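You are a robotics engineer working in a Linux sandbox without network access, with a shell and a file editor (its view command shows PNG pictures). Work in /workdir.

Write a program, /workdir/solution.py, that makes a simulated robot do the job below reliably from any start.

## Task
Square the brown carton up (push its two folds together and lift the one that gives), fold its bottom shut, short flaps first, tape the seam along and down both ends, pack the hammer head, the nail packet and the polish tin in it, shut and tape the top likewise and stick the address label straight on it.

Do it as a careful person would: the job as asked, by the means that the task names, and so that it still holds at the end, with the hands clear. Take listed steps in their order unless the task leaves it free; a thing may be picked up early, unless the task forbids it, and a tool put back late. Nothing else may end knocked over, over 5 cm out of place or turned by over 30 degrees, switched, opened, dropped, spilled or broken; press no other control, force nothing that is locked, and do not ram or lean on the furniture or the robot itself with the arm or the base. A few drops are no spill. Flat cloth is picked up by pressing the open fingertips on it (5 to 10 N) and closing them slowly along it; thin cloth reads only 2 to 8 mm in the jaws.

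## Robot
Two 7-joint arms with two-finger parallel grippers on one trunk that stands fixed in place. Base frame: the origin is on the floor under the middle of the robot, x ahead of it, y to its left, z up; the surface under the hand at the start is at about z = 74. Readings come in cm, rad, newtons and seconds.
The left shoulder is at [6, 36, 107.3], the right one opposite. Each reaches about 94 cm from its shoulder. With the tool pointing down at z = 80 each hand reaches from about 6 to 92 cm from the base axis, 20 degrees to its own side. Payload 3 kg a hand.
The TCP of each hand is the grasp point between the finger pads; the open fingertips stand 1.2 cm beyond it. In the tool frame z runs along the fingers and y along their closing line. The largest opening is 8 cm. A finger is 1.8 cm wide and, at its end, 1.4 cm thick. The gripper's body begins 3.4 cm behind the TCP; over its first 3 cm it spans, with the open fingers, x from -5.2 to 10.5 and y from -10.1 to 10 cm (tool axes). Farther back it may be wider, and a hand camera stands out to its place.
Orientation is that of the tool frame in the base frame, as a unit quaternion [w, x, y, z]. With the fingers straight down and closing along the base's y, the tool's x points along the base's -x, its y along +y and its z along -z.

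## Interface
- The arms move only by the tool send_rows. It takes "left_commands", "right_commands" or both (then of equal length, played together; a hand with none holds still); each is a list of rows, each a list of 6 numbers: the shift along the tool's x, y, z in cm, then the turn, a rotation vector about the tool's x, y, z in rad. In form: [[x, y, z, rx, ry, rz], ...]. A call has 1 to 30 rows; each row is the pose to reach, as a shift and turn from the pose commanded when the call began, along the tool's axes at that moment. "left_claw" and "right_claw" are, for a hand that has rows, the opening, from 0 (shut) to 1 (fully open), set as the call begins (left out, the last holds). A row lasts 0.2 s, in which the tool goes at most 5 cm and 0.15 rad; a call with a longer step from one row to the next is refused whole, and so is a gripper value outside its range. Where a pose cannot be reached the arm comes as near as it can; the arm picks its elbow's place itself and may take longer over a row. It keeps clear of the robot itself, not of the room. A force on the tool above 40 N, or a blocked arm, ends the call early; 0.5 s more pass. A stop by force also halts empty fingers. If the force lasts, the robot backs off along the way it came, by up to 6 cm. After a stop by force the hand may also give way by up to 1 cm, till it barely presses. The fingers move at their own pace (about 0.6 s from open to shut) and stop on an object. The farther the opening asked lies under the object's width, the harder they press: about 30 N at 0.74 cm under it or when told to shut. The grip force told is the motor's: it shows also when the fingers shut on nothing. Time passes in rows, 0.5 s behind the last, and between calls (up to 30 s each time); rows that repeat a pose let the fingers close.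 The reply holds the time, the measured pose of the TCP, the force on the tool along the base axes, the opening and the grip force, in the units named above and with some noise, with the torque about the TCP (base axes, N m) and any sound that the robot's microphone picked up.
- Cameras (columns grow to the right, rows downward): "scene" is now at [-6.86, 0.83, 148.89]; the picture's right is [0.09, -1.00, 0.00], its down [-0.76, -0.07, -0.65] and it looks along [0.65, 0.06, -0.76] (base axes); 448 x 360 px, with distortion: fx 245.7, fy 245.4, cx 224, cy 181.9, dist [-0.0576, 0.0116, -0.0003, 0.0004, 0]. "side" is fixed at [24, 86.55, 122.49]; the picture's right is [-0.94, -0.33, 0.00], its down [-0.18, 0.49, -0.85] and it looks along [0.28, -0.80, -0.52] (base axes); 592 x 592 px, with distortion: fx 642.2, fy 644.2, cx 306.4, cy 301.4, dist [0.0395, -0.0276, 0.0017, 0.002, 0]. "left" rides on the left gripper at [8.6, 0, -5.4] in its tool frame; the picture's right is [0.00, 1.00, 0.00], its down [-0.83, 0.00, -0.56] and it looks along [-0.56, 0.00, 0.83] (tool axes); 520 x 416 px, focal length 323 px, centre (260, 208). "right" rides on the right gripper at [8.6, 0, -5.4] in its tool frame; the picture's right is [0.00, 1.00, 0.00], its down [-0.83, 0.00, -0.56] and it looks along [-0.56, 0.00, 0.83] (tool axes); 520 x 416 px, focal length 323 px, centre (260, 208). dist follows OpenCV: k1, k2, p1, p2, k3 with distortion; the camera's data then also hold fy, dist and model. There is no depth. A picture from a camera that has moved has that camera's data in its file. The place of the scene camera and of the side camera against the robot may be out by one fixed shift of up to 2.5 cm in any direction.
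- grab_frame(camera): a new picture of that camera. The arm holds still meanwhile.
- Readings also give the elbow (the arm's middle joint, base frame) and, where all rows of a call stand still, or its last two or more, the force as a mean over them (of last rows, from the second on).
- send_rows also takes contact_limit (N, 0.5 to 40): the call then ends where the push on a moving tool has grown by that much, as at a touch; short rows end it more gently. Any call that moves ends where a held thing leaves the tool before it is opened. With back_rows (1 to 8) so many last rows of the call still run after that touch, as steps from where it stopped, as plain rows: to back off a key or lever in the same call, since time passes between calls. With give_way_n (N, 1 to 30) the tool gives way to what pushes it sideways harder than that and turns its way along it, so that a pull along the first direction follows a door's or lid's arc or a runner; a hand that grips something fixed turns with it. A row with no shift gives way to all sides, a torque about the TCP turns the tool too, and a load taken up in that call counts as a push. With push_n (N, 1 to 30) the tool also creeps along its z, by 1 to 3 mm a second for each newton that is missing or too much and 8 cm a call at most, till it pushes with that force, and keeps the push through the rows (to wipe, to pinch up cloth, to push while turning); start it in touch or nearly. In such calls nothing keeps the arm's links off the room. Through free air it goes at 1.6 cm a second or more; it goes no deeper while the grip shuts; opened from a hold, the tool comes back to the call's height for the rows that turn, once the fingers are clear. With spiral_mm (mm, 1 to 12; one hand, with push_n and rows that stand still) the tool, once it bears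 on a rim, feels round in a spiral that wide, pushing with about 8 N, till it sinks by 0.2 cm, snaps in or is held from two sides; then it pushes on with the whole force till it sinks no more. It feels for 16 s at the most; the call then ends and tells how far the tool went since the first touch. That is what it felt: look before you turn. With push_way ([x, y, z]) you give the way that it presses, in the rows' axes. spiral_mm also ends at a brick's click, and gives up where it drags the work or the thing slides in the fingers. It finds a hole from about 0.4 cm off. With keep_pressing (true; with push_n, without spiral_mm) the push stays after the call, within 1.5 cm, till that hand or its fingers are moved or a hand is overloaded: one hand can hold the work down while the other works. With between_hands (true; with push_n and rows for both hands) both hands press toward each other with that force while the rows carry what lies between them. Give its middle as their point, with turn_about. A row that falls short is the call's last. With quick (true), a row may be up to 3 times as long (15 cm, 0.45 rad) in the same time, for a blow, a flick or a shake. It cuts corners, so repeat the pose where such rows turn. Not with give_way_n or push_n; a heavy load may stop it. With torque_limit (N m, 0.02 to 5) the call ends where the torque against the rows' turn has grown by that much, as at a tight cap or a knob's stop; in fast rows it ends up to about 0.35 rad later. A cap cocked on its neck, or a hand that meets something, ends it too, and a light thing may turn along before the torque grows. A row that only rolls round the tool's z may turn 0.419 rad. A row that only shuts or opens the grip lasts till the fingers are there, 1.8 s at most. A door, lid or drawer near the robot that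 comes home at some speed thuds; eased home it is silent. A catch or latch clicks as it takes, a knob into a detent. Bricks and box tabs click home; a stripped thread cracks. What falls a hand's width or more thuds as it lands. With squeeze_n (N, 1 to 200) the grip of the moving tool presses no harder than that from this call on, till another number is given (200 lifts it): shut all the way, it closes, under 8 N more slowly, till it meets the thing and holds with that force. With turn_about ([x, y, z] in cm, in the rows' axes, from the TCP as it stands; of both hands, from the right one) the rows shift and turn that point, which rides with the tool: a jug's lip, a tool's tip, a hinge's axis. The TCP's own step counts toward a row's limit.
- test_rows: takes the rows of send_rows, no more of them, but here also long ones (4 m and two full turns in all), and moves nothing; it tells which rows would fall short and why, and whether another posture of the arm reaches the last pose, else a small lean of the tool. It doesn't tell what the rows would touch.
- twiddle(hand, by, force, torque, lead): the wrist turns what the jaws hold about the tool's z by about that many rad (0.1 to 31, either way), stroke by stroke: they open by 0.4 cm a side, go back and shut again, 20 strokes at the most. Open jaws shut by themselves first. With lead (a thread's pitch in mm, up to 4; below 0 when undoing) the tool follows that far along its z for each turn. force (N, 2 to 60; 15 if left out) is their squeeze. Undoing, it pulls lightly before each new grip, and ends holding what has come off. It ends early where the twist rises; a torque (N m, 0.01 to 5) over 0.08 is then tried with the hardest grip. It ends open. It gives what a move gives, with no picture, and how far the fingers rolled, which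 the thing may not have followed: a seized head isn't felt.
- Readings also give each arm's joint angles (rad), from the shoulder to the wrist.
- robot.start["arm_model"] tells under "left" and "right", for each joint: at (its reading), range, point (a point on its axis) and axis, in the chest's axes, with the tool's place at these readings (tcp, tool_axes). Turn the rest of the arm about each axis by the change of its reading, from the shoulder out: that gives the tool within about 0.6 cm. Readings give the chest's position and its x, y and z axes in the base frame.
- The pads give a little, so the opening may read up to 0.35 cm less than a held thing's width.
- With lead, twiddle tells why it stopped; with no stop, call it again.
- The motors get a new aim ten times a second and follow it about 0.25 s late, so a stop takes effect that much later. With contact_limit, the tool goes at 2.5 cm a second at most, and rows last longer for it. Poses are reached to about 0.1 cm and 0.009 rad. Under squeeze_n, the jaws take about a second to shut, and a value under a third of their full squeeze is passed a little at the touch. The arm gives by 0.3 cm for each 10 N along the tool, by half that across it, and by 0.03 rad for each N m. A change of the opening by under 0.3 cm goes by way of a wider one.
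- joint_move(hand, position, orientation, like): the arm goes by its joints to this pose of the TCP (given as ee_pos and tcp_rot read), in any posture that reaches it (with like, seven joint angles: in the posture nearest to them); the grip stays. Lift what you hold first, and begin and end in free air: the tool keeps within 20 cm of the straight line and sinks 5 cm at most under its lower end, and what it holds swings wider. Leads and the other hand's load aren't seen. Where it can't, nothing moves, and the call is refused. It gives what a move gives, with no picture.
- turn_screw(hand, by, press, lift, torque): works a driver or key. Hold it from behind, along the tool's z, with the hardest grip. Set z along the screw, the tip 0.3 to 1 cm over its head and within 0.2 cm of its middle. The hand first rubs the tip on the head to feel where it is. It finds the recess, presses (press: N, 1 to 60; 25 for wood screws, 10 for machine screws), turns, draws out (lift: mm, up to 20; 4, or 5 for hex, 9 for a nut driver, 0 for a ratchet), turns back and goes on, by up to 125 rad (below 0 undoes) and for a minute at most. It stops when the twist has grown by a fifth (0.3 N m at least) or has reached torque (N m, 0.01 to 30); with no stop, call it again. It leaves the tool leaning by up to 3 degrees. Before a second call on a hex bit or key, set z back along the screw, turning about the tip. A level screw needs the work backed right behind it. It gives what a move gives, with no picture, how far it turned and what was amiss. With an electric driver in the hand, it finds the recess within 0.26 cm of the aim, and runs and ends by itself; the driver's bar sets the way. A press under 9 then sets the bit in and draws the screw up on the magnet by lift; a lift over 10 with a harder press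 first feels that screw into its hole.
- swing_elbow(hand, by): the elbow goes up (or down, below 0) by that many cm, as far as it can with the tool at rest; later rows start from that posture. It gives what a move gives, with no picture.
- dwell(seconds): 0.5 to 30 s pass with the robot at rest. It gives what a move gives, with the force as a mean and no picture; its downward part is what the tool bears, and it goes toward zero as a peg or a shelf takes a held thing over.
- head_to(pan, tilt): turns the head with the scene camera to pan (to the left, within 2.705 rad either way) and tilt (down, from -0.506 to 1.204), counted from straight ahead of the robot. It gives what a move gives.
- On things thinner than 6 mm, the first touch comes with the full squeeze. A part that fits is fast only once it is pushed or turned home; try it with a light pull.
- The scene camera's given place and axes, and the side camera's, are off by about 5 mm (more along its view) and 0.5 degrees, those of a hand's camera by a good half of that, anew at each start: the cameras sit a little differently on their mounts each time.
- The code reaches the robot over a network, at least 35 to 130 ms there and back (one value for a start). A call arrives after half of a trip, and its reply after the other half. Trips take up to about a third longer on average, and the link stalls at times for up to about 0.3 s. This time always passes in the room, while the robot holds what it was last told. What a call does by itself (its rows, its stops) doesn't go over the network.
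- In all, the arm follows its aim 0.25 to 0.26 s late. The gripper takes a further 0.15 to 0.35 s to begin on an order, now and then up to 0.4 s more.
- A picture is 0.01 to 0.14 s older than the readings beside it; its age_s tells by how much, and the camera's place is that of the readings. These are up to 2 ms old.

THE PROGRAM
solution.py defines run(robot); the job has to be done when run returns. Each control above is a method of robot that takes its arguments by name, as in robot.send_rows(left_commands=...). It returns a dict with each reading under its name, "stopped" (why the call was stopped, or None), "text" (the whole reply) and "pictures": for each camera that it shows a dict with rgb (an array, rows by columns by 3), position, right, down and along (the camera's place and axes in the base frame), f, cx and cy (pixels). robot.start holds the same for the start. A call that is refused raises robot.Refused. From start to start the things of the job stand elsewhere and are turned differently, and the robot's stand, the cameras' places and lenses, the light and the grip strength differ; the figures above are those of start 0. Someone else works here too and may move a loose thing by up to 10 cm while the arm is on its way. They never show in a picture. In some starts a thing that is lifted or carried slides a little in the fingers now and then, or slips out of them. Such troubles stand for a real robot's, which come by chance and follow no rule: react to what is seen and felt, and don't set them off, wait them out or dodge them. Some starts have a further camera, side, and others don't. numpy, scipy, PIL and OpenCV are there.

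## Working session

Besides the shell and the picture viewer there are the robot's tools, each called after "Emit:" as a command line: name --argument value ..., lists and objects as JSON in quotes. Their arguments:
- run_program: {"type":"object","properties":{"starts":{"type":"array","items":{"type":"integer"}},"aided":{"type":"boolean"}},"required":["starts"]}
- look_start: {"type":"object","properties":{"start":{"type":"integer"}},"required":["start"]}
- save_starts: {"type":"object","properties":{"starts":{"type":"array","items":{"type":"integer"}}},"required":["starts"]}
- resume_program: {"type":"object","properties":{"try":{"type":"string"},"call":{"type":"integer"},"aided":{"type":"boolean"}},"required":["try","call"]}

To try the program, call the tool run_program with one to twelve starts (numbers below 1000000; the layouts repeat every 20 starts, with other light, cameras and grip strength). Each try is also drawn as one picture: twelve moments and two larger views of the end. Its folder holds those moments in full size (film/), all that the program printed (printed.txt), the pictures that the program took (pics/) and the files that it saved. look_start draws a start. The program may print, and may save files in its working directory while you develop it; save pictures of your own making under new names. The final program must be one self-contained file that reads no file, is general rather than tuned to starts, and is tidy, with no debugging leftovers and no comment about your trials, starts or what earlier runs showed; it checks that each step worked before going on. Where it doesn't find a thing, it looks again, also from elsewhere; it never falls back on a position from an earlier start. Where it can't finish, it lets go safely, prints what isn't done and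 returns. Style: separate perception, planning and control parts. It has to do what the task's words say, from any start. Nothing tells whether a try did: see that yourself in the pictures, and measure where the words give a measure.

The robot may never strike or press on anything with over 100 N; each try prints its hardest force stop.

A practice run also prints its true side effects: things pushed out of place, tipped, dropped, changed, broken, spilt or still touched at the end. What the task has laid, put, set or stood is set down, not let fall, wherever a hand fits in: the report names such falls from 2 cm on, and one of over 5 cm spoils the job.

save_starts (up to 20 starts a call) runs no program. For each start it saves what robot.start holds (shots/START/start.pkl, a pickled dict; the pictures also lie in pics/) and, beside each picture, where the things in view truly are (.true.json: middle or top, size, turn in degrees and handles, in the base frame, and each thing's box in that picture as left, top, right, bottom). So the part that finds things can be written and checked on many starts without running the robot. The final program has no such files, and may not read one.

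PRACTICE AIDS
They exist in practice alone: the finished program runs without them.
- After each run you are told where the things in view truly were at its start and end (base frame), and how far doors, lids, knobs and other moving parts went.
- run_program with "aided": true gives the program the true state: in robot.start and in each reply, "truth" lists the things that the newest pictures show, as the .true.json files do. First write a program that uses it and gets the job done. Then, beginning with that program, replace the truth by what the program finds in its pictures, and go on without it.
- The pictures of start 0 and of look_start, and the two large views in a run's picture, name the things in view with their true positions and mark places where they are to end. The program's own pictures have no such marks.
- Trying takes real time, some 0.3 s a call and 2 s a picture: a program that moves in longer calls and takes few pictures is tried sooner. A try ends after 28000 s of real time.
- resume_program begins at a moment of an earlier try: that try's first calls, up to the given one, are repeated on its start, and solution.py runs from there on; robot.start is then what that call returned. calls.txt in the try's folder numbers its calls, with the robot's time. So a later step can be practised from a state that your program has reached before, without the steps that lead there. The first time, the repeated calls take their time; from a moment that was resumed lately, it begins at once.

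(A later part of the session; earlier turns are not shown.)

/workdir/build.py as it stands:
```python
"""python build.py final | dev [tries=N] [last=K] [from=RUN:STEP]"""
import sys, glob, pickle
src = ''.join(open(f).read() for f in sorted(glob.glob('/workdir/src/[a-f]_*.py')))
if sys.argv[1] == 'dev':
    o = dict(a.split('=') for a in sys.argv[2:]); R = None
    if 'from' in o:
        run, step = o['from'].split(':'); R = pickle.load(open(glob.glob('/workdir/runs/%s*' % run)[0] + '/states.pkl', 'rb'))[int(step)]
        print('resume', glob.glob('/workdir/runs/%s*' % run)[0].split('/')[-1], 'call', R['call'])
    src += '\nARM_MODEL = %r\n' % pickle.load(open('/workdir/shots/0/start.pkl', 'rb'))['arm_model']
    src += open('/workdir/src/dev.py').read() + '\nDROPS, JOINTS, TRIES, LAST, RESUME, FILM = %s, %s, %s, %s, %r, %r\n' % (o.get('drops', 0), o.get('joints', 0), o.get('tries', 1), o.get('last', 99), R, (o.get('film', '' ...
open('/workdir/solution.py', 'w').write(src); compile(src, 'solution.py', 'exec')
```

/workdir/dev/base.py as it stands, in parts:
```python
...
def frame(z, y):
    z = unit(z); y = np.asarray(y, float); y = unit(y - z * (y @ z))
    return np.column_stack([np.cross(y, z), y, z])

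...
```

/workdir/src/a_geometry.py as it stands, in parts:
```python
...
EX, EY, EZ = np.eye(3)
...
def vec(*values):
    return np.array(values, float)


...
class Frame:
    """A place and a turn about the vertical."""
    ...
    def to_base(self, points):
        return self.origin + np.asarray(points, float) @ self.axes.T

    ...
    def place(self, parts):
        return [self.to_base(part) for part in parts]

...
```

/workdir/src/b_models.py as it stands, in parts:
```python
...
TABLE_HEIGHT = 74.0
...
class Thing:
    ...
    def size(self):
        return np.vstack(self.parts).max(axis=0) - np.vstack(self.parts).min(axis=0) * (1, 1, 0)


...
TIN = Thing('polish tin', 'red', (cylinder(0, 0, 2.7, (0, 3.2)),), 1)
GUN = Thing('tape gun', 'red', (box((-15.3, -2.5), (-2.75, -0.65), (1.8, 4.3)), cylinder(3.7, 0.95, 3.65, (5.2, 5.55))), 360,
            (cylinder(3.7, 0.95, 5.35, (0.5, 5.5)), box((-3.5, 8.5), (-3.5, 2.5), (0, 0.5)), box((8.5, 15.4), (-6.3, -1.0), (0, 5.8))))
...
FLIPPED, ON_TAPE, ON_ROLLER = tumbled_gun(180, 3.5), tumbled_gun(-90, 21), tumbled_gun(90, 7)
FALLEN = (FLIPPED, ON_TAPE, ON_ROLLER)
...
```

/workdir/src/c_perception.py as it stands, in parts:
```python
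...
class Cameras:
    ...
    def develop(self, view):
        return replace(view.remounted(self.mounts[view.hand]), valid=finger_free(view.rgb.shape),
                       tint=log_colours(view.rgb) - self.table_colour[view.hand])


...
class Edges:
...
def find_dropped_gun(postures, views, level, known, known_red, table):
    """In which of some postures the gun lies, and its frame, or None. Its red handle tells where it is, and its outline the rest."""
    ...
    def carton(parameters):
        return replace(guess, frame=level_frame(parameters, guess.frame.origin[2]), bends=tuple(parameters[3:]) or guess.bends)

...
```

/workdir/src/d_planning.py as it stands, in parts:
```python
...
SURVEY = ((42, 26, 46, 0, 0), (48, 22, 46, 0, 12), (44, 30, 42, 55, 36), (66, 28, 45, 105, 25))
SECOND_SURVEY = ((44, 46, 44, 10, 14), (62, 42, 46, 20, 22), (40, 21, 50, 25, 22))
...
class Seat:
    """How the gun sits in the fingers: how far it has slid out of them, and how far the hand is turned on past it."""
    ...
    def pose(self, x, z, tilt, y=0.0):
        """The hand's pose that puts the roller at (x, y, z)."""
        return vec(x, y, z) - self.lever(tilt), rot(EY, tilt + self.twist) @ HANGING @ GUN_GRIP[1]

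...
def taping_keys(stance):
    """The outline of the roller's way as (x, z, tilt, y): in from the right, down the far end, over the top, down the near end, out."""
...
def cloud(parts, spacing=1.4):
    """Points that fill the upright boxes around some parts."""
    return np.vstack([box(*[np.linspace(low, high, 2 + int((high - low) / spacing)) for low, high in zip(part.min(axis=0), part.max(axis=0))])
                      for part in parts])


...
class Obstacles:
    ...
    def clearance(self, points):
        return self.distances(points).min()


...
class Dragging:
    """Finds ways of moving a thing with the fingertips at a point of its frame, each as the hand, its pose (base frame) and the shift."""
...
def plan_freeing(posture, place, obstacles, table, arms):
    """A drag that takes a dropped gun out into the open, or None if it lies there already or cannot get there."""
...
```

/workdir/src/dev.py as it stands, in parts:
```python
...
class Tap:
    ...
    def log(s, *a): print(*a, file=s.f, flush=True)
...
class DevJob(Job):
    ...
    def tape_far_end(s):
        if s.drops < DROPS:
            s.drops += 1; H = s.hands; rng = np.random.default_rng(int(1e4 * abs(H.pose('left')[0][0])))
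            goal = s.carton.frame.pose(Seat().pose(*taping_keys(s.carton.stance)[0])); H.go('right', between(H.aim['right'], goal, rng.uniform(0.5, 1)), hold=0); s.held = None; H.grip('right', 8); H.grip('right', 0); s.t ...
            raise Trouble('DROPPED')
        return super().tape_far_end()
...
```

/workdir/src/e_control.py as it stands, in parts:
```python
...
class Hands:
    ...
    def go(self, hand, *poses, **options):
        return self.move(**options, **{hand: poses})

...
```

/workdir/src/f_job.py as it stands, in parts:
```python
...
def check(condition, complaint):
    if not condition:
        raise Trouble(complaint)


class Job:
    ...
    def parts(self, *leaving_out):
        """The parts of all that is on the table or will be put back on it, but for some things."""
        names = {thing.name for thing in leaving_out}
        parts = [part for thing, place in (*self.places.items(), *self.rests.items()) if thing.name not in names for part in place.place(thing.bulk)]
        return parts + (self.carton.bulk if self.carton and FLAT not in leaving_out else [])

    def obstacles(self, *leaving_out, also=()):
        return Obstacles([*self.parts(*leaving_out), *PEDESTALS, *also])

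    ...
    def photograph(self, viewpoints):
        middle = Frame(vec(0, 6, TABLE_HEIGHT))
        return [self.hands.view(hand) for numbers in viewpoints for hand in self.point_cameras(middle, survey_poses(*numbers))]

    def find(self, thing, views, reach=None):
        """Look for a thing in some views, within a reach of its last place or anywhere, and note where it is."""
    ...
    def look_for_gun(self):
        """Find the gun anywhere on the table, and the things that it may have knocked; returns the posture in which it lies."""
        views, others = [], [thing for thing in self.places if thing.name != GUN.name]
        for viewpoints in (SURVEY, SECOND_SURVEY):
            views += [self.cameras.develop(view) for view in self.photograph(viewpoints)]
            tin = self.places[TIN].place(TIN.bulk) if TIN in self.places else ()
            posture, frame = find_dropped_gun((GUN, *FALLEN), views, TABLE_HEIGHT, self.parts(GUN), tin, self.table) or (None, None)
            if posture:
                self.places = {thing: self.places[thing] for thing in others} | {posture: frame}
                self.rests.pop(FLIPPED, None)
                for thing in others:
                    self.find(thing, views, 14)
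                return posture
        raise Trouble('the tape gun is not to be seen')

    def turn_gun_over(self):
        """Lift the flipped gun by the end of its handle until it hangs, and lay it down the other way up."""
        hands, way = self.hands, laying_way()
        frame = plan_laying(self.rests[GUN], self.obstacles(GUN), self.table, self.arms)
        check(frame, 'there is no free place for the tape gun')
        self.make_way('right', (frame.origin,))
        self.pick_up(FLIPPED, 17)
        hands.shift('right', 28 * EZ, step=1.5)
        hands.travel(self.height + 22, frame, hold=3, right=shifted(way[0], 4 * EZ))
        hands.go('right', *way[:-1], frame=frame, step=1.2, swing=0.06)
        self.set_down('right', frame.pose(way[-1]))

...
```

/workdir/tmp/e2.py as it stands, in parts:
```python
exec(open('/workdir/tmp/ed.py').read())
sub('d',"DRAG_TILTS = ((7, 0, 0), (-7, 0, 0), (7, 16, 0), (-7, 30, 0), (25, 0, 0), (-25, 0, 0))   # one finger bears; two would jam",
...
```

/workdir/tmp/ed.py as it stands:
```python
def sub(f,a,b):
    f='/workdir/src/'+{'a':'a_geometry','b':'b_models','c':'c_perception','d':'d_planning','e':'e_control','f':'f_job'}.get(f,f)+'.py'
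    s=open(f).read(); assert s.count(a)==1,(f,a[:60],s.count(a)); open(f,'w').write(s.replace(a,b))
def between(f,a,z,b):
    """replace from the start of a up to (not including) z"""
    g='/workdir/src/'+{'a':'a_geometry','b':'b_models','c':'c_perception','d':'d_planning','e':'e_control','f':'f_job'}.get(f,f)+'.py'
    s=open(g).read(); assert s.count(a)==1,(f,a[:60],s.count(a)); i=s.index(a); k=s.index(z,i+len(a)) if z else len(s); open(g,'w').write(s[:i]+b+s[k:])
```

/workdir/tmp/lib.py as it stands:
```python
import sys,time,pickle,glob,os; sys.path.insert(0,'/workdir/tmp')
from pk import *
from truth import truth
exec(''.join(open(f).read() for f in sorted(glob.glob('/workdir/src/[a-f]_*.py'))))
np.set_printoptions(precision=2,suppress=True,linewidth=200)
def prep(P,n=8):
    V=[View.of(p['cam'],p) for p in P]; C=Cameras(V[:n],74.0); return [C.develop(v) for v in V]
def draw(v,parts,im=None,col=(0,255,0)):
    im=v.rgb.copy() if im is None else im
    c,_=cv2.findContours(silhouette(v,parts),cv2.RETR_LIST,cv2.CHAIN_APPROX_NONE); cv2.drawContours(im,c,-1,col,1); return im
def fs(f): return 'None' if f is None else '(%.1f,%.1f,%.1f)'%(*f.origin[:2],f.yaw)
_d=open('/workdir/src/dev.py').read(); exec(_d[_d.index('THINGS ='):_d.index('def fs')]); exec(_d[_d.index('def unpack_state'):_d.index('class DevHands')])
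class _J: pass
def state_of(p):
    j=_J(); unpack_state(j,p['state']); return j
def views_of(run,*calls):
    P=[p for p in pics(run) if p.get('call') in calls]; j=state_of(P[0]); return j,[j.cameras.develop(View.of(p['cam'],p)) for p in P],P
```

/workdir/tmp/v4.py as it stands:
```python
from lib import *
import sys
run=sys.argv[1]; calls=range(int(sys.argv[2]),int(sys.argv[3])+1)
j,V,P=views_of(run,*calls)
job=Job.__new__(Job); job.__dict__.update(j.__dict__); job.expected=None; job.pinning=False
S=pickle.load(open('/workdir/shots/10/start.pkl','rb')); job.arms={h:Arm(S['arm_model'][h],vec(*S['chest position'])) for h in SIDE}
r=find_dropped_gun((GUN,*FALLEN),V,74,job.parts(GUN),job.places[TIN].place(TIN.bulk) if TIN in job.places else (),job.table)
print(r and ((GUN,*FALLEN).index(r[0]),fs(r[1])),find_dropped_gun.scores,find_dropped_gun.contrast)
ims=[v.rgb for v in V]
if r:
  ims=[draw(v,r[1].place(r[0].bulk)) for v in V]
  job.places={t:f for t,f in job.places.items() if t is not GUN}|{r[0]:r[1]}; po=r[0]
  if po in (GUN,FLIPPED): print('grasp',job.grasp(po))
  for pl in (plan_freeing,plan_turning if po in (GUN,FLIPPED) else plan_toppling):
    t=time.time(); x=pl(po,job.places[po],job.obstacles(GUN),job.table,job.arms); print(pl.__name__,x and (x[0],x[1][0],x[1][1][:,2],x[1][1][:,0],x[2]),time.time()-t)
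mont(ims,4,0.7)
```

View /workdir/tmp/m.png

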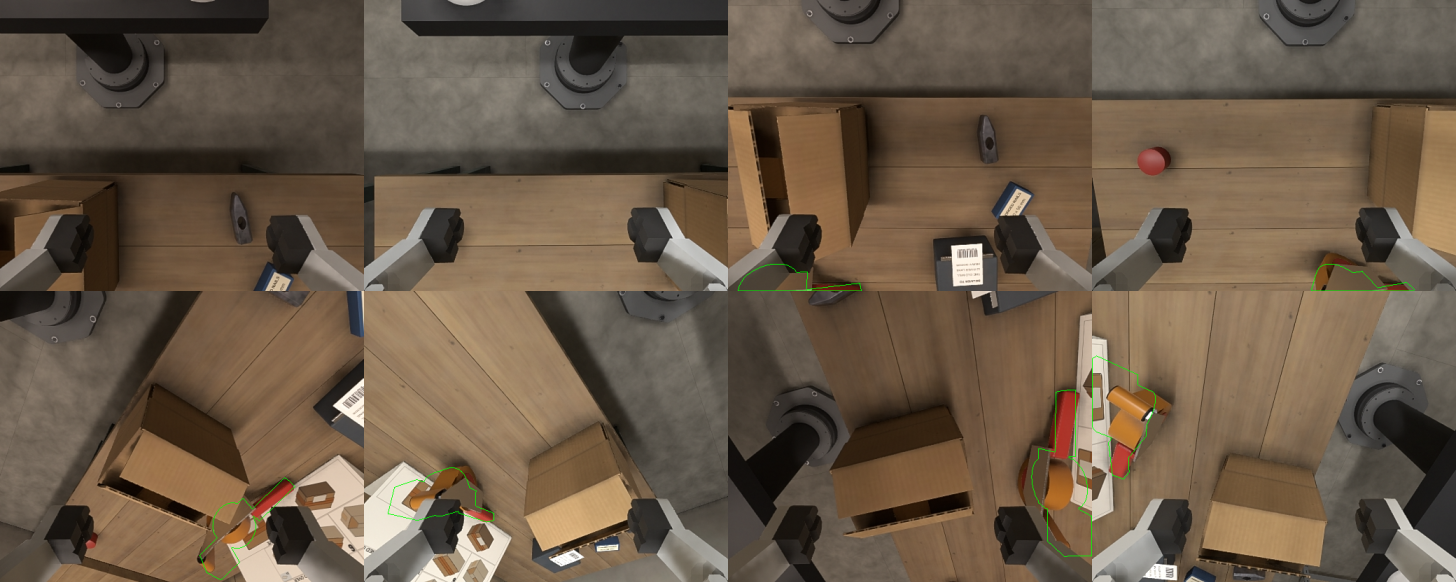

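```bash
cd /workdir; cat >> tmp/v4.py <<'E'
if r:
  for pl in (job.places[po],Frame(vec(85.5,-1.5,74),-114)):
    for pt in (po.size[2]*EZ, vec(*po.parts[0].mean(0)[:2],po.parts[0][:,2].max()-1)):
      D=Dragging(po,pl,job.obstacles(GUN),job.arms,pt); print(len(D.holds),[(h,p[1][:,2].round(1).tolist()) for h,p in D.holds][:6], job.obstacles(GUN).clearance(pl.to_base(cloud(po.bulk))))
    x=plan_freeing(po,pl,job.obstacles(GUN),job.table,job.arms); print(x and (x[0],x[1][0],x[1][1][:,2],x[1][1][:,0],x[2]))
E
cd tmp; python v4.py 075_start150 123 133
```

```text
(2, '(88.7,-2.2,-102.0)') [3152, 7320, 3592, 6566, 3643, 8310, 3467, 7260] (np.float64(1.4170580708250666), np.float64(0.8353996693164149))
plan_freeing None 10.125010251998901
plan_toppling None 1.0037882328033447
0 [] 0.5932405640496228
0 [] 0.5932405640496228
None
2 [('left', [0.4, -0.5, -0.8]), ('left', [0.4, -0.5, -0.8])] 0.5049084554922132
0 [] 0.5049084554922132
('left', array([85.81, -1.93, 86.65]), array([ 0.38, -0.52, -0.77]), array([0.81, 0.59, 0.  ]), array([ -9.5 , -16.45,   0.  ]))
```

```bash
cd /workdir; cat > tmp/e3.py <<'E'
exec(open('/workdir/tmp/ed.py').read())
between('f',"        views, others = [], [thing","    def turn_gun_over",'''        views = [self.cameras.develop(view) for view in self.photograph(SURVEY + SECOND_SURVEY)]
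        tin = self.places[TIN].place(TIN.bulk) if TIN in self.places else ()
        found = find_dropped_gun((GUN, *FALLEN), views, TABLE_HEIGHT, self.parts(GUN), tin, self.table)
        check(found, 'the tape gun is not to be seen')
        others = {thing: place for thing, place in self.places.items() if thing.name != GUN.name}
        self.places = others | dict([found])
        self.rests.pop(FLIPPED, None)
        for thing in others:
            self.find(thing, views, 14)
        return found[0]

''')
sub('dev',"goal = s.carton.frame.pose(Seat().pose(*taping_keys(s.carton.stance)[0])); H.go('right', between(H.aim['right'], goal, rng.uniform(0.5, 1)), hold=0); s.held",
"G = [H.aim['right']] + [s.carton.frame.pose(Seat().pose(*k)) for k in taping_keys(s.carton.stance)[:3]]; u = np.interp(rng.uniform(), (0, 0.65, 1), (0.3, 1, 2.9)); k = int(u); s.tap.log('   DROP at', round(u, 2)); H.go('right', *G[1:k + 1], between(G[k], G[k + 1], u - k), hold=0); s.held")
E
python tmp/e3.py; python build.py dev tries=4 last=6 drops=1
```

```text
(no output)
```

Emit:
run_program --starts '[152,160,161,163,164,165,166,168,169,174,176,177]' --aided true

```text
start 152: the program ran to its end; ended at 1019 s after 405 calls; force stops 5, the hardest at 46 N; side effects: order gun is still touched; picture: runs/076_start152/film.png
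truly, at the start (base frame, cm): brown carton middle [38.1, 10.9, 74.2], turned -68.0 degrees; hammer head middle [29.8, 37.6, 75.5], turned -22.0 degrees; brown carton inside top [34.5, 9.4, 81.3], turned -68.0 degrees; nail packet middle [40.5, 38.9, 75.4], turned -82.0 degrees; polish tin middle [42.2, -39.0, 75.6], turned -160.0 degrees; address label middle [47.5, 32.0, 81.5], turned -87.0 degrees; brown carton back wall middle [43.4, -2.1, 75.1], turned to 178.0 degrees (shut 90.0, open 0.0); brown carton back top flap middle [50.9, 1.0, 75.1], turned to 0.0 degrees (shut 90.0, open 0.0); brown carton back bottom flap middle [35.8, -5.1, 75.1], turned to 0.0 degrees (shut 90.0, open 0.0); red tape gun middle [47.4, -21.6, 76.9], turned 10.0 degrees; leaflet middle [75.1, -0.9, 87.3], turned -89.0 degrees; label feeder middle [51.3, 32.2, 77.7], turned -87.0 degrees; brown carton front top flap middle [45.7, 13.9, 74.2], turned to 0.0 degrees (shut 90.0, open 0.0); brown carton left wall middle [37.0, 13.7, 74.8], turned to 2.0 degrees (shut 90.0, open 0.0); brown carton left top flap middle [44.2, 16.6, 74.8], turned to 0.0 degrees (shut 90.0, open 0.0); brown carton front bottom flap middle [30.6, 7.9, 74.2], turned to 0.0 degrees (shut 90.0, open 0.0)
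truly, at the end (base frame, cm): brown carton middle [45.8, 1.1, 85.6], turned 7.0 degrees; hammer head middle [29.8, 37.6, 75.5], turned -22.0 degrees; brown carton inside top [45.0, 8.3, 89.6], turned 7.0 degrees; nail packet middle [41.9, 43.6, 75.4], turned -82.0 degrees; polish tin middle [40.5, -45.8, 75.6], turned -160.0 degrees; address label middle [47.5, 32.0, 81.5], turned -87.0 degrees; red tape gun middle [45.2, -25.6, 77.3], turned -55.0 degrees; brown carton front top flap middle [45.8, 1.1, 77.5], turned to -0.3 degrees (shut 90.0, open 0.0); brown carton left top flap middle [35.2, 7.1, 77.9], turned to 0.0 degrees (shut 90.0, open 0.0); brown carton left wall middle [35.2, 7.1, 85.6], turned to 87.3 degrees (shut 90.0, open 0.0); brown carton front bottom flap middle [45.5, 4.0, 92.3], turned to 53.3 degrees (shut 90.0, open 0.0); brown carton left bottom flap middle [38.8, 7.4, 89.5], turned to 95.7 degrees (shut 90.0, open 0.0); brown carton back bottom flap middle [45.2, 12.6, 92.3], turned to 53.3 degrees (shut 90.0, open 0.0); brown carton right top flap middle [55.5, 9.5, 77.9], turned to 0.0 degrees (shut 90.0, open 0.0); brown carton right bottom flap middle [51.9, 9.2, 89.5], turned to 95.8 degrees (shut 90.0, open 0.0); brown carton back top flap middle [44.8, 15.4, 77.5], turned to 1.5 degrees (shut 90.0, open 0.0)
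truly, parts that move: brown carton back wall turns from 90 (shut) to 0 (open) degrees: 178 at the start, 45 to 178 on the way, 92.7 at the end; brown carton back top flap turns from 90 (shut) to 0 (open) degrees: 0 at the start, -0.4 to 1.5 on the way, 1.5 at the end; brown carton back bottom flap turns from 90 (shut) to 0 (open) degrees: 0 at the start, -0.2 to 90.5 on the way, 53.3 at the end; brown carton front top flap turns from 90 (shut) to 0 (open) degrees: 0 at the start, -0.5 to 0.6 on the way, -0.3 at the end; brown carton left wall turns from 90 (shut) to 0 (open) degrees: 2 at the start, 2 to 135 on the way, 87.3 at the end; brown carton left top flap turns from 90 (shut) to 0 (open) degrees: 0 at the start, 0 to 0 on the way, 0 at the end; brown carton front bottom flap turns from 90 (shut) to 0 (open) degrees: 0 at the start, 0 to 90.5 on the way, 53.3 at the end; brown carton left bottom flap turns from 90 (shut) to 0 (open) degrees: 0 at the start, 0 to 157.9 on the way, 95.7 at the end
call 127 Trying to shut and tape the bottom: DROPPED.
call 281 Trying to shut and tape the bottom: a move was stopped (stopped in row 8 (right hand): the force on the tool passed its limit at 40 N (the readings are from after the stop); the commanded pose is now the measured one).
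call 311 Trying to shut and tape the bottom: a move was stopped (stopped in row 11 (right hand): the force on the tool passed its limit at 41 N (the readings are from after the stop); the commanded pose is now the measured one).
call 375 Trying to shut and tape the bottom: a move was stopped (stopped in row 9 (right hand): the force on the tool passed its limit at 46 N (the readings are from after the stop); the commanded pose is now the measured one).
call 405 shut and tape the bottom a move was stopped (stopped in row 11 (right hand): the force on the tool passed its limit at 40 N (the readings are from after the stop); the commanded pose is now the measured one)

start 160: the program ran to its end; ended at 532 s after 185 calls; force stops 1, the hardest at 40 N; side effects: none; picture: runs/076_start160/film.png
truly, at the start (base frame, cm): brown carton middle [51.0, 19.0, 74.2], turned -90.0 degrees; hammer head middle [41.1, 45.2, 75.5], turned -103.0 degrees; brown carton inside top [47.0, 19.0, 81.3], turned -90.0 degrees; nail packet middle [50.7, 35.5, 75.4], turned -49.0 degrees; polish tin middle [45.3, -30.5, 75.6], turned -61.0 degrees; address label middle [61.3, 43.0, 81.5], turned -90.0 degrees; red tape gun middle [57.4, -16.6, 76.9], turned 10.0 degrees; brown carton back wall middle [51.0, 5.0, 75.1], turned to 178.0 degrees (shut 90.0, open 0.0); brown carton back top flap middle [59.1, 5.0, 75.1], turned to 0.0 degrees (shut 90.0, open 0.0); label feeder middle [65.1, 43.0, 77.7], turned -90.0 degrees; brown carton back bottom flap middle [42.9, 5.0, 75.1], turned to 0.0 degrees (shut 90.0, open 0.0); brown carton left wall middle [51.0, 22.0, 74.8], turned to 2.0 degrees (shut 90.0, open 0.0); brown carton left bottom flap middle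 [43.2, 22.0, 74.8], turned to 0.0 degrees (shut 90.0, open 0.0); brown carton left top flap middle [58.7, 22.0, 74.8], turned to 0.0 degrees (shut 90.0, open 0.0); brown carton front bottom flap middle [42.9, 19.0, 74.2], turned to 0.0 degrees (shut 90.0, open 0.0); brown carton front top flap middle [59.1, 19.0, 74.2], turned to 0.0 degrees (shut 90.0, open 0.0)
truly, at the end (base frame, cm): brown carton middle [51.0, 8.3, 85.6], turned 11.0 degrees; hammer head middle [41.1, 45.2, 75.5], turned -103.0 degrees; brown carton inside top [49.7, 15.3, 89.6], turned 11.0 degrees; nail packet middle [51.0, 52.5, 75.4], turned -49.0 degrees; polish tin middle [45.3, -30.5, 75.6], turned -61.0 degrees; address label middle [61.3, 43.0, 81.5], turned -90.0 degrees; brown carton back bottom flap middle [49.5, 19.7, 92.3], turned to 53.3 degrees (shut 90.0, open 0.0); brown carton front bottom flap middle [50.5, 11.1, 92.3], turned to 53.3 degrees (shut 90.0, open 0.0); brown carton left bottom flap middle [43.5, 14.0, 89.5], turned to 94.8 degrees (shut 90.0, open 0.0); brown carton right bottom flap middle [56.5, 16.8, 89.4], turned to 96.0 degrees (shut 90.0, open 0.0); brown carton back wall middle [49.0, 22.5, 85.6], turned to 92.7 degrees (shut 90.0, open 0.0); brown carton left wall middle [40.0, 13.5, 85.6], turned to 87.3 degrees (shut 90.0, open 0.0); brown carton back top flap middle [49.0, 22.5, 77.5], turned to 0.4 degrees (shut 90.0, open 0.0); brown carton left top flap middle [40.0, 13.5, 77.9], turned to 0.0 degrees (shut 90.0, open 0.0); brown carton right top flap middle [60.1, 17.3, 77.9], turned to -1.1 degrees (shut 90.0, open 0.0); brown carton front top flap middle [51.0, 8.3, 77.5], turned to 0.5 degrees (shut 90.0, open 0.0)
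truly, parts that move: brown carton back wall turns from 90 (shut) to 0 (open) degrees: 178 at the start, 45 to 178 on the way, 92.7 at the end; brown carton back top flap turns from 90 (shut) to 0 (open) degrees: 0 at the start, -0.1 to 1.4 on the way, 0.4 at the end; brown carton back bottom flap turns from 90 (shut) to 0 (open) degrees: 0 at the start, -0.6 to 90.5 on the way, 53.3 at the end; brown carton left wall turns from 90 (shut) to 0 (open) degrees: 2 at the start, 2 to 135 on the way, 87.3 at the end; brown carton left bottom flap turns from 90 (shut) to 0 (open) degrees: 0 at the start, 0 to 156.3 on the way, 94.8 at the end; brown carton left top flap turns from 90 (shut) to 0 (open) degrees: 0 at the start, 0 to 0 on the way, 0 at the end; brown carton front bottom flap turns from 90 (shut) to 0 (open) degrees: 0 at the start, 0 to 90.5 on the way, 53.3 at the end; brown carton front top flap turns from 90 (shut) to 0 (open) degrees: 0 at the start, -0.6 to 0.7 on the way, 0.5 at the end
call 108 Trying to shut and tape the bottom: a move was stopped (stopped in row 1 (left hand): the force on the tool passed its limit at 40 N (the readings are from after the stop); the commanded pose is now the measured one).
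call 134 Trying to shut and tape the bottom: no hand gets at the tape gun.
call 159 Trying to shut and tape the bottom: no hand gets at the tape gun.
call 185 shut and tape the bottom no hand gets at the tape gun

start 161: the program ran to its end; ended at 870 s after 334 calls; force stops 0; side effects: none; picture: runs/076_start161/film.png
truly, at the start (base frame, cm): brown carton middle [53.3, 20.3, 74.2], turned -109.0 degrees; hammer head middle [37.8, 51.4, 75.5], turned 45.0 degrees; brown carton inside top [49.6, 21.6, 81.3], turned -109.0 degrees; nail packet middle [39.7, 41.4, 75.4], turned 92.0 degrees; polish tin middle [43.8, -34.0, 75.6], turned -21.0 degrees; address label middle [56.3, 43.0, 81.5], turned -90.0 degrees; label feeder middle [60.1, 43.0, 77.7], turned -90.0 degrees; brown carton back wall middle [48.8, 7.0, 75.1], turned to 178.0 degrees (shut 90.0, open 0.0); brown carton back top flap middle [56.5, 4.4, 75.1], turned to 0.0 degrees (shut 90.0, open 0.0); brown carton back bottom flap middle [41.1, 9.7, 75.1], turned to 0.0 degrees (shut 90.0, open 0.0); brown carton right bottom flap middle [40.5, 6.7, 74.4], turned to -0.0 degrees (shut 90.0, open 0.0); brown carton left bottom flap middle [47.0, 25.6, 74.8], turned to 0.0 degrees (shut 90.0, open 0.0); red tape gun middle [52.4, -16.6, 76.9], turned 10.0 degrees; brown carton front bottom flap middle [45.6, 22.9, 74.2], turned to 0.0 degrees (shut 90.0, open 0.0); brown carton left wall middle [54.3, 23.1, 74.8], turned to 2.0 degrees (shut 90.0, open 0.0); brown carton front top flap middle [61.0, 17.6, 74.2], turned to 0.0 degrees (shut 90.0, open 0.0)
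truly, at the end (base frame, cm): brown carton middle [50.2, 6.6, 85.6], turned 9.0 degrees; hammer head middle [37.8, 51.4, 75.5], turned 45.0 degrees; brown carton inside top [49.1, 13.7, 89.6], turned 9.0 degrees; nail packet middle [39.7, 41.4, 75.4], turned 92.0 degrees; polish tin middle [45.7, -35.1, 75.6], turned -22.0 degrees; address label middle [56.3, 43.0, 81.5], turned -90.0 degrees; brown carton right bottom flap middle [56.0, 14.9, 89.5], turned to 95.7 degrees (shut 90.0, open 0.0); brown carton left bottom flap middle [42.9, 12.6, 89.5], turned to 95.6 degrees (shut 90.0, open 0.0); brown carton right wall middle [59.5, 15.3, 85.6], turned to 87.6 degrees (shut 90.0, open 0.0); brown carton left wall middle [39.3, 12.2, 85.6], turned to 87.6 degrees (shut 90.0, open 0.0); brown carton back bottom flap middle [49.1, 17.4, 90.2], turned to 90.5 degrees (shut 90.0, open 0.0); brown carton front bottom flap middle [49.7, 10.1, 90.2], turned to 90.4 degrees (shut 90.0, open 0.0); brown carton back wall middle [48.6, 20.9, 85.6], turned to 92.4 degrees (shut 90.0, open 0.0); brown carton right top flap middle [59.5, 15.3, 77.9], turned to 0.0 degrees (shut 90.0, open 0.0); brown carton left top flap middle [39.3, 12.2, 77.9], turned to 0.0 degrees (shut 90.0, open 0.0); leaflet middle [80.9, 12.0, 87.3], turned -90.0 degrees
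truly, parts that move: brown carton back wall turns from 90 (shut) to 0 (open) degrees: 178 at the start, 45 to 178 on the way, 92.4 at the end; brown carton back top flap turns from 90 (shut) to 0 (open) degrees: 0 at the start, -0.4 to 1.7 on the way, 1.6 at the end; brown carton back bottom flap turns from 90 (shut) to 0 (open) degrees: 0 at the start, -0.5 to 90.5 on the way, 90.5 at the end; brown carton right bottom flap turns from 90 (shut) to 0 (open) degrees: -0 at the start, -0 to 157.9 on the way, 95.7 at the end; brown carton left bottom flap turns from 90 (shut) to 0 (open) degrees: 0 at the start, 0 to 157.7 on the way, 95.6 at the end; brown carton front bottom flap turns from 90 (shut) to 0 (open) degrees: 0 at the start, 0 to 90.5 on the way, 90.4 at the end; brown carton left wall turns from 90 (shut) to 0 (open) degrees: 2 at the start, 2 to 135 on the way, 87.6 at the end; brown carton front top flap turns from 90 (shut) to 0 (open) degrees: 0 at the start, -0.7 to 1.1 on the way, 0.3 at the end
call 99 Trying to shut and tape the bottom: DROPPED.
tape [1.0, 1.0, 1.0]
done 334

start 163: the program ran to its end; ended at 576 s after 212 calls; force stops 0; side effects: none; picture: runs/076_start163/film.png
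truly, at the start (base frame, cm): brown carton middle [53.9, 8.7, 74.2], turned -58.0 degrees; hammer head middle [56.1, 37.5, 75.5], turned 76.0 degrees; brown carton inside top [50.5, 6.6, 81.3], turned -58.0 degrees; nail packet middle [43.3, 29.8, 75.4], turned -48.0 degrees; polish tin middle [42.1, -49.7, 75.6], turned -179.0 degrees; address label middle [62.7, 34.2, 81.5], turned -90.0 degrees; label feeder middle [66.5, 34.3, 77.7], turned -90.0 degrees; brown carton right wall middle [62.9, -5.8, 74.4], turned to 2.0 degrees (shut 90.0, open 0.0); red tape gun middle [57.4, -26.6, 76.9], turned 10.0 degrees; brown carton back wall middle [61.3, -3.2, 75.1], turned to 178.0 degrees (shut 90.0, open 0.0); brown carton right bottom flap middle [56.3, -9.8, 74.4], turned to -0.0 degrees (shut 90.0, open 0.0); brown carton back bottom flap middle [54.3, -7.5, 75.1], turned to 0.0 degrees (shut 90.0, open 0.0); brown carton right top flap middle [69.4, -1.7, 74.4], turned to -0.0 degrees (shut 90.0, open 0.0); brown carton back top flap middle [68.2, 1.1, 75.1], turned to 0.0 degrees (shut 90.0, open 0.0); leaflet middle [85.9, 2.8, 87.3], turned -87.0 degrees; brown carton left top flap middle [58.8, 15.3, 74.8], turned to 0.0 degrees (shut 90.0, open 0.0)
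truly, at the end (base frame, cm): brown carton middle [49.8, 6.1, 85.6], turned 11.0 degrees; hammer head middle [58.9, 48.0, 75.5], turned 76.0 degrees; brown carton inside top [48.5, 13.2, 89.6], turned 11.0 degrees; nail packet middle [44.7, 38.7, 75.4], turned -53.0 degrees; polish tin middle [42.1, -49.7, 75.6], turned -179.0 degrees; address label middle [62.7, 34.2, 81.5], turned -90.0 degrees; brown carton back bottom flap middle [48.3, 17.5, 92.3], turned to 53.3 degrees (shut 90.0, open 0.0); brown carton front bottom flap middle [49.3, 8.9, 92.3], turned to 53.3 degrees (shut 90.0, open 0.0); brown carton left bottom flap middle [42.3, 11.8, 89.4], turned to 96.6 degrees (shut 90.0, open 0.0); brown carton right bottom flap middle [55.3, 14.6, 89.4], turned to 97.5 degrees (shut 90.0, open 0.0); brown carton back wall middle [47.8, 20.4, 85.6], turned to 92.8 degrees (shut 90.0, open 0.0); brown carton left wall middle [38.8, 11.4, 85.6], turned to 87.2 degrees (shut 90.0, open 0.0); brown carton right wall middle [58.8, 15.1, 85.6], turned to 87.2 degrees (shut 90.0, open 0.0); brown carton back top flap middle [47.8, 20.3, 77.5], turned to 1.1 degrees (shut 90.0, open 0.0); brown carton left top flap middle [38.8, 11.4, 77.9], turned to 0.2 degrees (shut 90.0, open 0.0); brown carton right top flap middle [58.9, 15.1, 77.9], turned to -0.3 degrees (shut 90.0, open 0.0)
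truly, parts that move: brown carton right wall turns from 90 (shut) to 0 (open) degrees: 2 at the start, 2 to 135 on the way, 87.2 at the end; brown carton back wall turns from 90 (shut) to 0 (open) degrees: 178 at the start, 45 to 178 on the way, 92.8 at the end; brown carton right bottom flap turns from 90 (shut) to 0 (open) degrees: -0 at the start, -0 to 160.6 on the way, 97.5 at the end; brown carton back bottom flap turns from 90 (shut) to 0 (open) degrees: 0 at the start, -0.1 to 90.5 on the way, 53.3 at the end; brown carton right top flap turns from 90 (shut) to 0 (open) degrees: -0 at the start, -0.3 to -0 on the way, -0.3 at the end; brown carton back top flap turns from 90 (shut) to 0 (open) degrees: 0 at the start, -0.2 to 1.9 on the way, 1.1 at the end; brown carton left top flap turns from 90 (shut) to 0 (open) degrees: 0 at the start, 0 to 0.2 on the way, 0.2 at the end; brown carton left wall turns from 90 (shut) to 0 (open) degrees: 2 at the start, 2 to 135 on the way, 87.2 at the end
call 29 Trying to square the carton up: the fingers do not meet the nail packet.
call 132 Trying to shut and tape the bottom: DROPPED.
call 159 Trying to shut and tape the bottom: the tape gun is not to be seen.
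call 186 Trying to shut and tape the bottom: the tape gun is not to be seen.
call 212 shut and tape the bottom the tape gun is not to be seen

start 164: the program ran to its end; ended at 625 s after 229 calls; force stops 0; side effects: none; picture: runs/076_start164/film.png
truly, at the start (base frame, cm): brown carton middle [41.3, 15.0, 74.2], turned -60.0 degrees; hammer head middle [46.4, 55.5, 75.5], turned 118.0 degrees; brown carton inside top [37.9, 13.0, 81.3], turned -60.0 degrees; nail packet middle [44.0, 38.1, 75.4], turned -124.0 degrees; polish tin middle [59.6, -31.9, 75.6], turned 51.0 degrees; address label middle [57.1, 40.0, 81.5], turned -106.0 degrees; label feeder middle [60.7, 38.9, 77.7], turned -106.0 degrees; brown carton back top flap middle [55.3, 6.8, 75.1], turned to 0.0 degrees (shut 90.0, open 0.0); leaflet middle [85.1, 11.6, 87.3], turned -95.0 degrees; red tape gun middle [52.4, -16.6, 76.9], turned 10.0 degrees; brown carton back wall middle [48.2, 2.8, 75.1], turned to 178.0 degrees (shut 90.0, open 0.0); brown carton left top flap middle [46.6, 21.4, 74.8], turned to 0.0 degrees (shut 90.0, open 0.0); brown carton front top flap middle [48.4, 19.0, 74.2], turned to 0.0 degrees (shut 90.0, open 0.0); brown carton back bottom flap middle [41.1, -1.2, 75.1], turned to 0.0 degrees (shut 90.0, open 0.0); brown carton left wall middle [39.8, 17.6, 74.8], turned to 2.0 degrees (shut 90.0, open 0.0); brown carton left bottom flap middle [33.1, 13.8, 74.8], turned to 0.0 degrees (shut 90.0, open 0.0)
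truly, at the end (base frame, cm): brown carton middle [55.3, 2.2, 85.6], turned 11.0 degrees; hammer head middle [46.4, 55.5, 75.5], turned 118.0 degrees; brown carton inside top [53.9, 9.3, 89.6], turned 11.0 degrees; nail packet middle [41.2, 38.8, 75.4], turned -124.0 degrees; polish tin middle [59.6, -31.9, 75.6], turned 51.0 degrees; address label middle [57.1, 40.0, 81.5], turned -106.0 degrees; brown carton back bottom flap middle [53.7, 13.6, 92.3], turned to 53.3 degrees (shut 90.0, open 0.0); brown carton front bottom flap middle [54.7, 5.1, 92.3], turned to 53.3 degrees (shut 90.0, open 0.0); brown carton left bottom flap middle [47.7, 7.9, 89.5], turned to 95.2 degrees (shut 90.0, open 0.0); brown carton back wall middle [53.1, 16.5, 85.6], turned to 92.8 degrees (shut 90.0, open 0.0); brown carton right bottom flap middle [60.7, 10.8, 89.5], turned to 95.4 degrees (shut 90.0, open 0.0); brown carton left wall middle [44.2, 7.4, 85.6], turned to 87.2 degrees (shut 90.0, open 0.0); brown carton back top flap middle [53.2, 16.4, 77.5], turned to 1.1 degrees (shut 90.0, open 0.0); brown carton left top flap middle [44.2, 7.4, 77.9], turned to 0.1 degrees (shut 90.0, open 0.0); brown carton front top flap middle [55.3, 2.2, 77.5], turned to -0.2 degrees (shut 90.0, open 0.0); label feeder middle [60.7, 38.9, 77.7], turned -106.0 degrees
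truly, parts that move: brown carton back top flap turns from 90 (shut) to 0 (open) degrees: 0 at the start, -0.5 to 1.1 on the way, 1.1 at the end; brown carton back wall turns from 90 (shut) to 0 (open) degrees: 178 at the start, 45 to 178 on the way, 92.8 at the end; brown carton left top flap turns from 90 (shut) to 0 (open) degrees: 0 at the start, 0 to 0.2 on the way, 0.1 at the end; brown carton front top flap turns from 90 (shut) to 0 (open) degrees: 0 at the start, -0.2 to 1 on the way, -0.2 at the end; brown carton back bottom flap turns from 90 (shut) to 0 (open) degrees: 0 at the start, 0 to 90.5 on the way, 53.3 at the end; brown carton left wall turns from 90 (shut) to 0 (open) degrees: 2 at the start, 2 to 135 on the way, 87.2 at the end; brown carton left bottom flap turns from 90 (shut) to 0 (open) degrees: 0 at the start, 0 to 157 on the way, 95.2 at the end; brown carton front bottom flap turns from 90 (shut) to 0 (open) degrees: 0 at the start, 0 to 90.5 on the way, 53.3 at the end
call 120 Trying to shut and tape the bottom: DROPPED.
call 152 Trying to shut and tape the bottom: an arm fell short.
call 178 Trying to shut and tape the bottom: no hand gets at the tape gun.
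call 203 Trying to shut and tape the bottom: no hand gets at the tape gun.
call 229 shut and tape the bottom no hand gets at the tape gun

start 165: the program ran to its end; ended at 745 s after 273 calls; force stops 0; side effects: none; picture: runs/076_start165/film.png
truly, at the start (base frame, cm): brown carton middle [56.0, 24.0, 74.2], turned -90.0 degrees; hammer head middle [73.4, 35.5, 75.5], turned -161.0 degrees; brown carton inside top [52.0, 24.0, 81.3], turned -90.0 degrees; nail packet middle [56.1, 49.8, 75.4], turned 142.0 degrees; polish tin middle [55.4, -30.3, 75.6], turned -51.0 degrees; address label middle [66.3, 48.0, 81.5], turned -90.0 degrees; red tape gun middle [62.4, -11.6, 76.9], turned 10.0 degrees; brown carton right top flap middle [63.7, 7.0, 74.4], turned to -0.0 degrees (shut 90.0, open 0.0); brown carton back top flap middle [64.1, 10.0, 75.1], turned to 0.0 degrees (shut 90.0, open 0.0); brown carton back wall middle [56.0, 10.0, 75.1], turned to 178.0 degrees (shut 90.0, open 0.0); brown carton back bottom flap middle [47.9, 10.0, 75.1], turned to 0.0 degrees (shut 90.0, open 0.0); brown carton left bottom flap middle [48.3, 27.0, 74.8], turned to 0.0 degrees (shut 90.0, open 0.0); leaflet middle [90.9, 17.0, 87.3], turned -90.0 degrees; brown carton front bottom flap middle [47.9, 24.0, 74.2], turned to 0.0 degrees (shut 90.0, open 0.0); brown carton left wall middle [56.0, 27.0, 74.8], turned to 2.0 degrees (shut 90.0, open 0.0); brown carton front top flap middle [64.1, 24.0, 74.2], turned to 0.0 degrees (shut 90.0, open 0.0)
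truly, at the end (base frame, cm): brown carton middle [52.7, 9.9, 85.6], turned 12.0 degrees; hammer head middle [74.6, 30.9, 75.5], turned -161.0 degrees; brown carton inside top [51.2, 16.9, 89.6], turned 12.0 degrees; nail packet middle [54.7, 52.2, 75.4], turned 142.0 degrees; polish tin middle [55.4, -30.3, 75.6], turned -51.0 degrees; address label middle [66.3, 48.0, 81.5], turned -90.0 degrees; brown carton right bottom flap middle [57.9, 18.5, 89.5], turned to 94.7 degrees (shut 90.0, open 0.0); brown carton left bottom flap middle [45.0, 15.5, 89.5], turned to 95.8 degrees (shut 90.0, open 0.0); brown carton right wall middle [61.4, 19.1, 85.6], turned to 88.0 degrees (shut 90.0, open 0.0); brown carton left wall middle [41.5, 14.8, 85.6], turned to 88.0 degrees (shut 90.0, open 0.0); brown carton front bottom flap middle [52.0, 13.4, 90.2], turned to 90.4 degrees (shut 90.0, open 0.0); brown carton back bottom flap middle [50.9, 20.5, 90.2], turned to 90.5 degrees (shut 90.0, open 0.0); brown carton back wall middle [50.2, 24.0, 85.6], turned to 92.0 degrees (shut 90.0, open 0.0); brown carton right top flap middle [61.4, 19.1, 77.9], turned to -0.0 degrees (shut 90.0, open 0.0); brown carton left top flap middle [41.5, 14.8, 77.9], turned to 0.0 degrees (shut 90.0, open 0.0); label feeder middle [70.1, 48.0, 77.7], turned -90.0 degrees
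truly, parts that move: brown carton right top flap turns from 90 (shut) to 0 (open) degrees: -0 at the start, -0 to -0 on the way, -0 at the end; brown carton back top flap turns from 90 (shut) to 0 (open) degrees: 0 at the start, -0.3 to 1.5 on the way, 1.4 at the end; brown carton back wall turns from 90 (shut) to 0 (open) degrees: 178 at the start, 45 to 178 on the way, 92 at the end; brown carton back bottom flap turns from 90 (shut) to 0 (open) degrees: 0 at the start, -0.2 to 90.5 on the way, 90.5 at the end; brown carton left bottom flap turns from 90 (shut) to 0 (open) degrees: 0 at the start, 0 to 158.2 on the way, 95.8 at the end; brown carton front bottom flap turns from 90 (shut) to 0 (open) degrees: 0 at the start, 0 to 90.6 on the way, 90.4 at the end; brown carton left wall turns from 90 (shut) to 0 (open) degrees: 2 at the start, 2 to 135 on the way, 88 at the end; brown carton front top flap turns from 90 (shut) to 0 (open) degrees: 0 at the start, -0.3 to 1.4 on the way, 0.5 at the end
call 120 Trying to shut and tape the bottom: DROPPED.
call 183 Trying to shut and tape the bottom: a move was stopped (stopped in row 17 (right hand): the held thing left the tool; the commanded pose is now the measured one).
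tape [1.0, 1.0, 1.0]
done 273

start 166: the program ran to its end; ended at 886 s after 329 calls; force stops 0; side effects: none; picture: runs/076_start166/film.png
truly, at the start (base frame, cm): brown carton middle [36.9, 21.8, 74.2], turned -63.0 degrees; hammer head middle [42.8, 55.1, 75.5], turned 115.0 degrees; brown carton inside top [33.4, 20.0, 81.3], turned -63.0 degrees; nail packet middle [44.5, 40.8, 75.4], turned -75.0 degrees; polish tin middle [34.4, -32.4, 75.6], turned 46.0 degrees; address label middle [53.7, 49.3, 81.5], turned -79.0 degrees; brown carton back wall middle [43.3, 9.4, 75.1], turned to 178.0 degrees (shut 90.0, open 0.0); brown carton back top flap middle [50.5, 13.1, 75.1], turned to 0.0 degrees (shut 90.0, open 0.0); brown carton back bottom flap middle [36.1, 5.6, 75.1], turned to 0.0 degrees (shut 90.0, open 0.0); brown carton front top flap middle [44.1, 25.5, 74.2], turned to 0.0 degrees (shut 90.0, open 0.0); red tape gun middle [47.4, -11.6, 76.9], turned 10.0 degrees; label feeder middle [57.4, 50.0, 77.7], turned -79.0 degrees; brown carton left wall middle [35.5, 24.5, 74.8], turned to 2.0 degrees (shut 90.0, open 0.0); brown carton left top flap middle [42.4, 28.0, 74.8], turned to 0.0 degrees (shut 90.0, open 0.0); brown carton front bottom flap middle [29.6, 18.1, 74.2], turned to 0.0 degrees (shut 90.0, open 0.0); brown carton left bottom flap middle [28.6, 20.9, 74.8], turned to 0.0 degrees (shut 90.0, open 0.0)
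truly, at the end (base frame, cm): brown carton middle [49.8, 9.6, 85.6], turned 14.0 degrees; hammer head middle [45.3, 59.4, 75.5], turned 115.0 degrees; brown carton inside top [48.0, 16.6, 89.6], turned 14.0 degrees; nail packet middle [37.0, 53.7, 75.4], turned -75.0 degrees; polish tin middle [34.4, -32.4, 75.6], turned 46.0 degrees; address label middle [53.7, 49.3, 81.5], turned -79.0 degrees; brown carton right bottom flap middle [54.7, 18.4, 89.6], turned to 94.3 degrees (shut 90.0, open 0.0); brown carton left bottom flap middle [41.9, 14.9, 89.6], turned to 94.0 degrees (shut 90.0, open 0.0); brown carton right wall middle [58.2, 19.2, 85.6], turned to 87.4 degrees (shut 90.0, open 0.0); brown carton left wall middle [38.5, 14.2, 85.6], turned to 87.4 degrees (shut 90.0, open 0.0); brown carton back bottom flap middle [47.7, 20.2, 90.2], turned to 90.4 degrees (shut 90.0, open 0.0); brown carton front bottom flap middle [48.9, 13.1, 90.2], turned to 90.3 degrees (shut 90.0, open 0.0); brown carton back wall middle [46.9, 23.7, 85.6], turned to 92.6 degrees (shut 90.0, open 0.0); leaflet middle [79.0, 27.0, 87.3], turned -93.0 degrees; brown carton right top flap middle [58.2, 19.1, 77.9], turned to 0.0 degrees (shut 90.0, open 0.0); brown carton left top flap middle [38.5, 14.2, 77.9], turned to 0.1 degrees (shut 90.0, open 0.0)
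truly, parts that move: brown carton back wall turns from 90 (shut) to 0 (open) degrees: 178 at the start, 45 to 178 on the way, 92.6 at the end; brown carton back top flap turns from 90 (shut) to 0 (open) degrees: 0 at the start, -0.3 to 1.4 on the way, 1.4 at the end; brown carton back bottom flap turns from 90 (shut) to 0 (open) degrees: 0 at the start, -0.1 to 90.5 on the way, 90.4 at the end; brown carton front top flap turns from 90 (shut) to 0 (open) degrees: 0 at the start, -0.9 to 1.1 on the way, 0.4 at the end; brown carton left wall turns from 90 (shut) to 0 (open) degrees: 2 at the start, 2 to 135 on the way, 87.4 at the end; brown carton left top flap turns from 90 (shut) to 0 (open) degrees: 0 at the start, 0 to 0.2 on the way, 0.1 at the end; brown carton front bottom flap turns from 90 (shut) to 0 (open) degrees: 0 at the start, 0 to 90.5 on the way, 90.3 at the end; brown carton left bottom flap turns from 90 (shut) to 0 (open) degrees: 0 at the start, 0 to 155.2 on the way, 94 at the end
call 134 Trying to shut and tape the bottom: DROPPED.
call 229 Trying to shut and tape the bottom: an arm fell short.
tape [1.0, 1.0, 1.0]
done 329

start 168: the program ran to its end; ended at 616 s after 243 calls; force stops 1, the hardest at 40 N; side effects: none; picture: runs/076_start168/film.png
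truly, at the start (base frame, cm): hammer head middle [52.2, 46.8, 75.5], turned -155.0 degrees; brown carton inside top [65.3, 13.6, 81.3], turned -178.0 degrees; nail packet middle [47.7, 34.6, 75.4], turned 12.0 degrees; polish tin middle [62.5, -35.2, 75.6], turned -135.0 degrees; address label middle [64.7, 42.7, 81.5], turned -59.0 degrees; label feeder middle [68.0, 44.6, 77.7], turned -59.0 degrees; brown carton left top flap middle [68.8, 2.0, 74.8], turned to 0.0 degrees (shut 90.0, open 0.0); red tape gun middle [62.4, -16.6, 76.9], turned 10.0 degrees; brown carton front top flap middle [65.8, 1.5, 74.2], turned to 0.0 degrees (shut 90.0, open 0.0); brown carton back top flap middle [51.8, 0.9, 75.1], turned to 0.0 degrees (shut 90.0, open 0.0); brown carton left wall middle [68.5, 9.7, 74.8], turned to 2.0 degrees (shut 90.0, open 0.0); brown carton right top flap middle [48.8, 1.2, 74.4], turned to -0.0 degrees (shut 90.0, open 0.0); brown carton back wall middle [51.5, 9.0, 75.1], turned to 178.0 degrees (shut 90.0, open 0.0); brown carton left bottom flap middle [68.2, 17.5, 74.8], turned to 0.0 degrees (shut 90.0, open 0.0); brown carton right wall middle [48.5, 8.9, 74.4], turned to 2.0 degrees (shut 90.0, open 0.0); brown carton front bottom flap middle [65.1, 17.7, 74.2], turned to 0.0 degrees (shut 90.0, open 0.0)
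truly, at the end (base frame, cm): brown carton middle [54.4, 7.1, 85.6], turned 9.0 degrees; hammer head middle [50.4, 52.9, 75.5], turned -155.0 degrees; brown carton inside top [53.2, 14.2, 89.6], turned 9.0 degrees; nail packet middle [49.3, 41.4, 75.4], turned 12.0 degrees; polish tin middle [62.5, -35.2, 75.6], turned -135.0 degrees; address label middle [64.7, 42.7, 81.5], turned -59.0 degrees; brown carton back bottom flap middle [53.1, 18.5, 92.3], turned to 53.3 degrees (shut 90.0, open 0.0); brown carton front bottom flap middle [53.9, 9.9, 92.3], turned to 53.3 degrees (shut 90.0, open 0.0); brown carton left bottom flap middle [47.0, 13.0, 89.4], turned to 96.9 degrees (shut 90.0, open 0.0); brown carton right bottom flap middle [60.1, 15.4, 89.5], turned to 95.5 degrees (shut 90.0, open 0.0); brown carton back wall middle [52.7, 21.3, 85.6], turned to 92.6 degrees (shut 90.0, open 0.0); brown carton left wall middle [43.5, 12.6, 85.6], turned to 87.4 degrees (shut 90.0, open 0.0); brown carton right wall middle [63.6, 15.9, 85.6], turned to 87.4 degrees (shut 90.0, open 0.0); brown carton back top flap middle [52.7, 21.3, 77.5], turned to 1.2 degrees (shut 90.0, open 0.0); brown carton left top flap middle [43.5, 12.6, 77.9], turned to 0.0 degrees (shut 90.0, open 0.0); brown carton right top flap middle [63.6, 15.8, 77.9], turned to 0.0 degrees (shut 90.0, open 0.0)
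truly, parts that move: brown carton left top flap turns from 90 (shut) to 0 (open) degrees: 0 at the start, 0 to 0 on the way, 0 at the end; brown carton front top flap turns from 90 (shut) to 0 (open) degrees: 0 at the start, -0.6 to 0.5 on the way, -0.1 at the end; brown carton back top flap turns from 90 (shut) to 0 (open) degrees: 0 at the start, 0 to 1.6 on the way, 1.2 at the end; brown carton left wall turns from 90 (shut) to 0 (open) degrees: 2 at the start, 2 to 135 on the way, 87.4 at the end; brown carton right top flap turns from 90 (shut) to 0 (open) degrees: -0 at the start, -0 to -0 on the way, 0 at the end; brown carton back wall turns from 90 (shut) to 0 (open) degrees: 178 at the start, 45 to 178 on the way, 92.6 at the end; brown carton left bottom flap turns from 90 (shut) to 0 (open) degrees: 0 at the start, 0 to 159.6 on the way, 96.9 at the end; brown carton right wall turns from 90 (shut) to 0 (open) degrees: 2 at the start, 2 to 135 on the way, 87.4 at the end
call 141 Trying to shut and tape the bottom: DROPPED.
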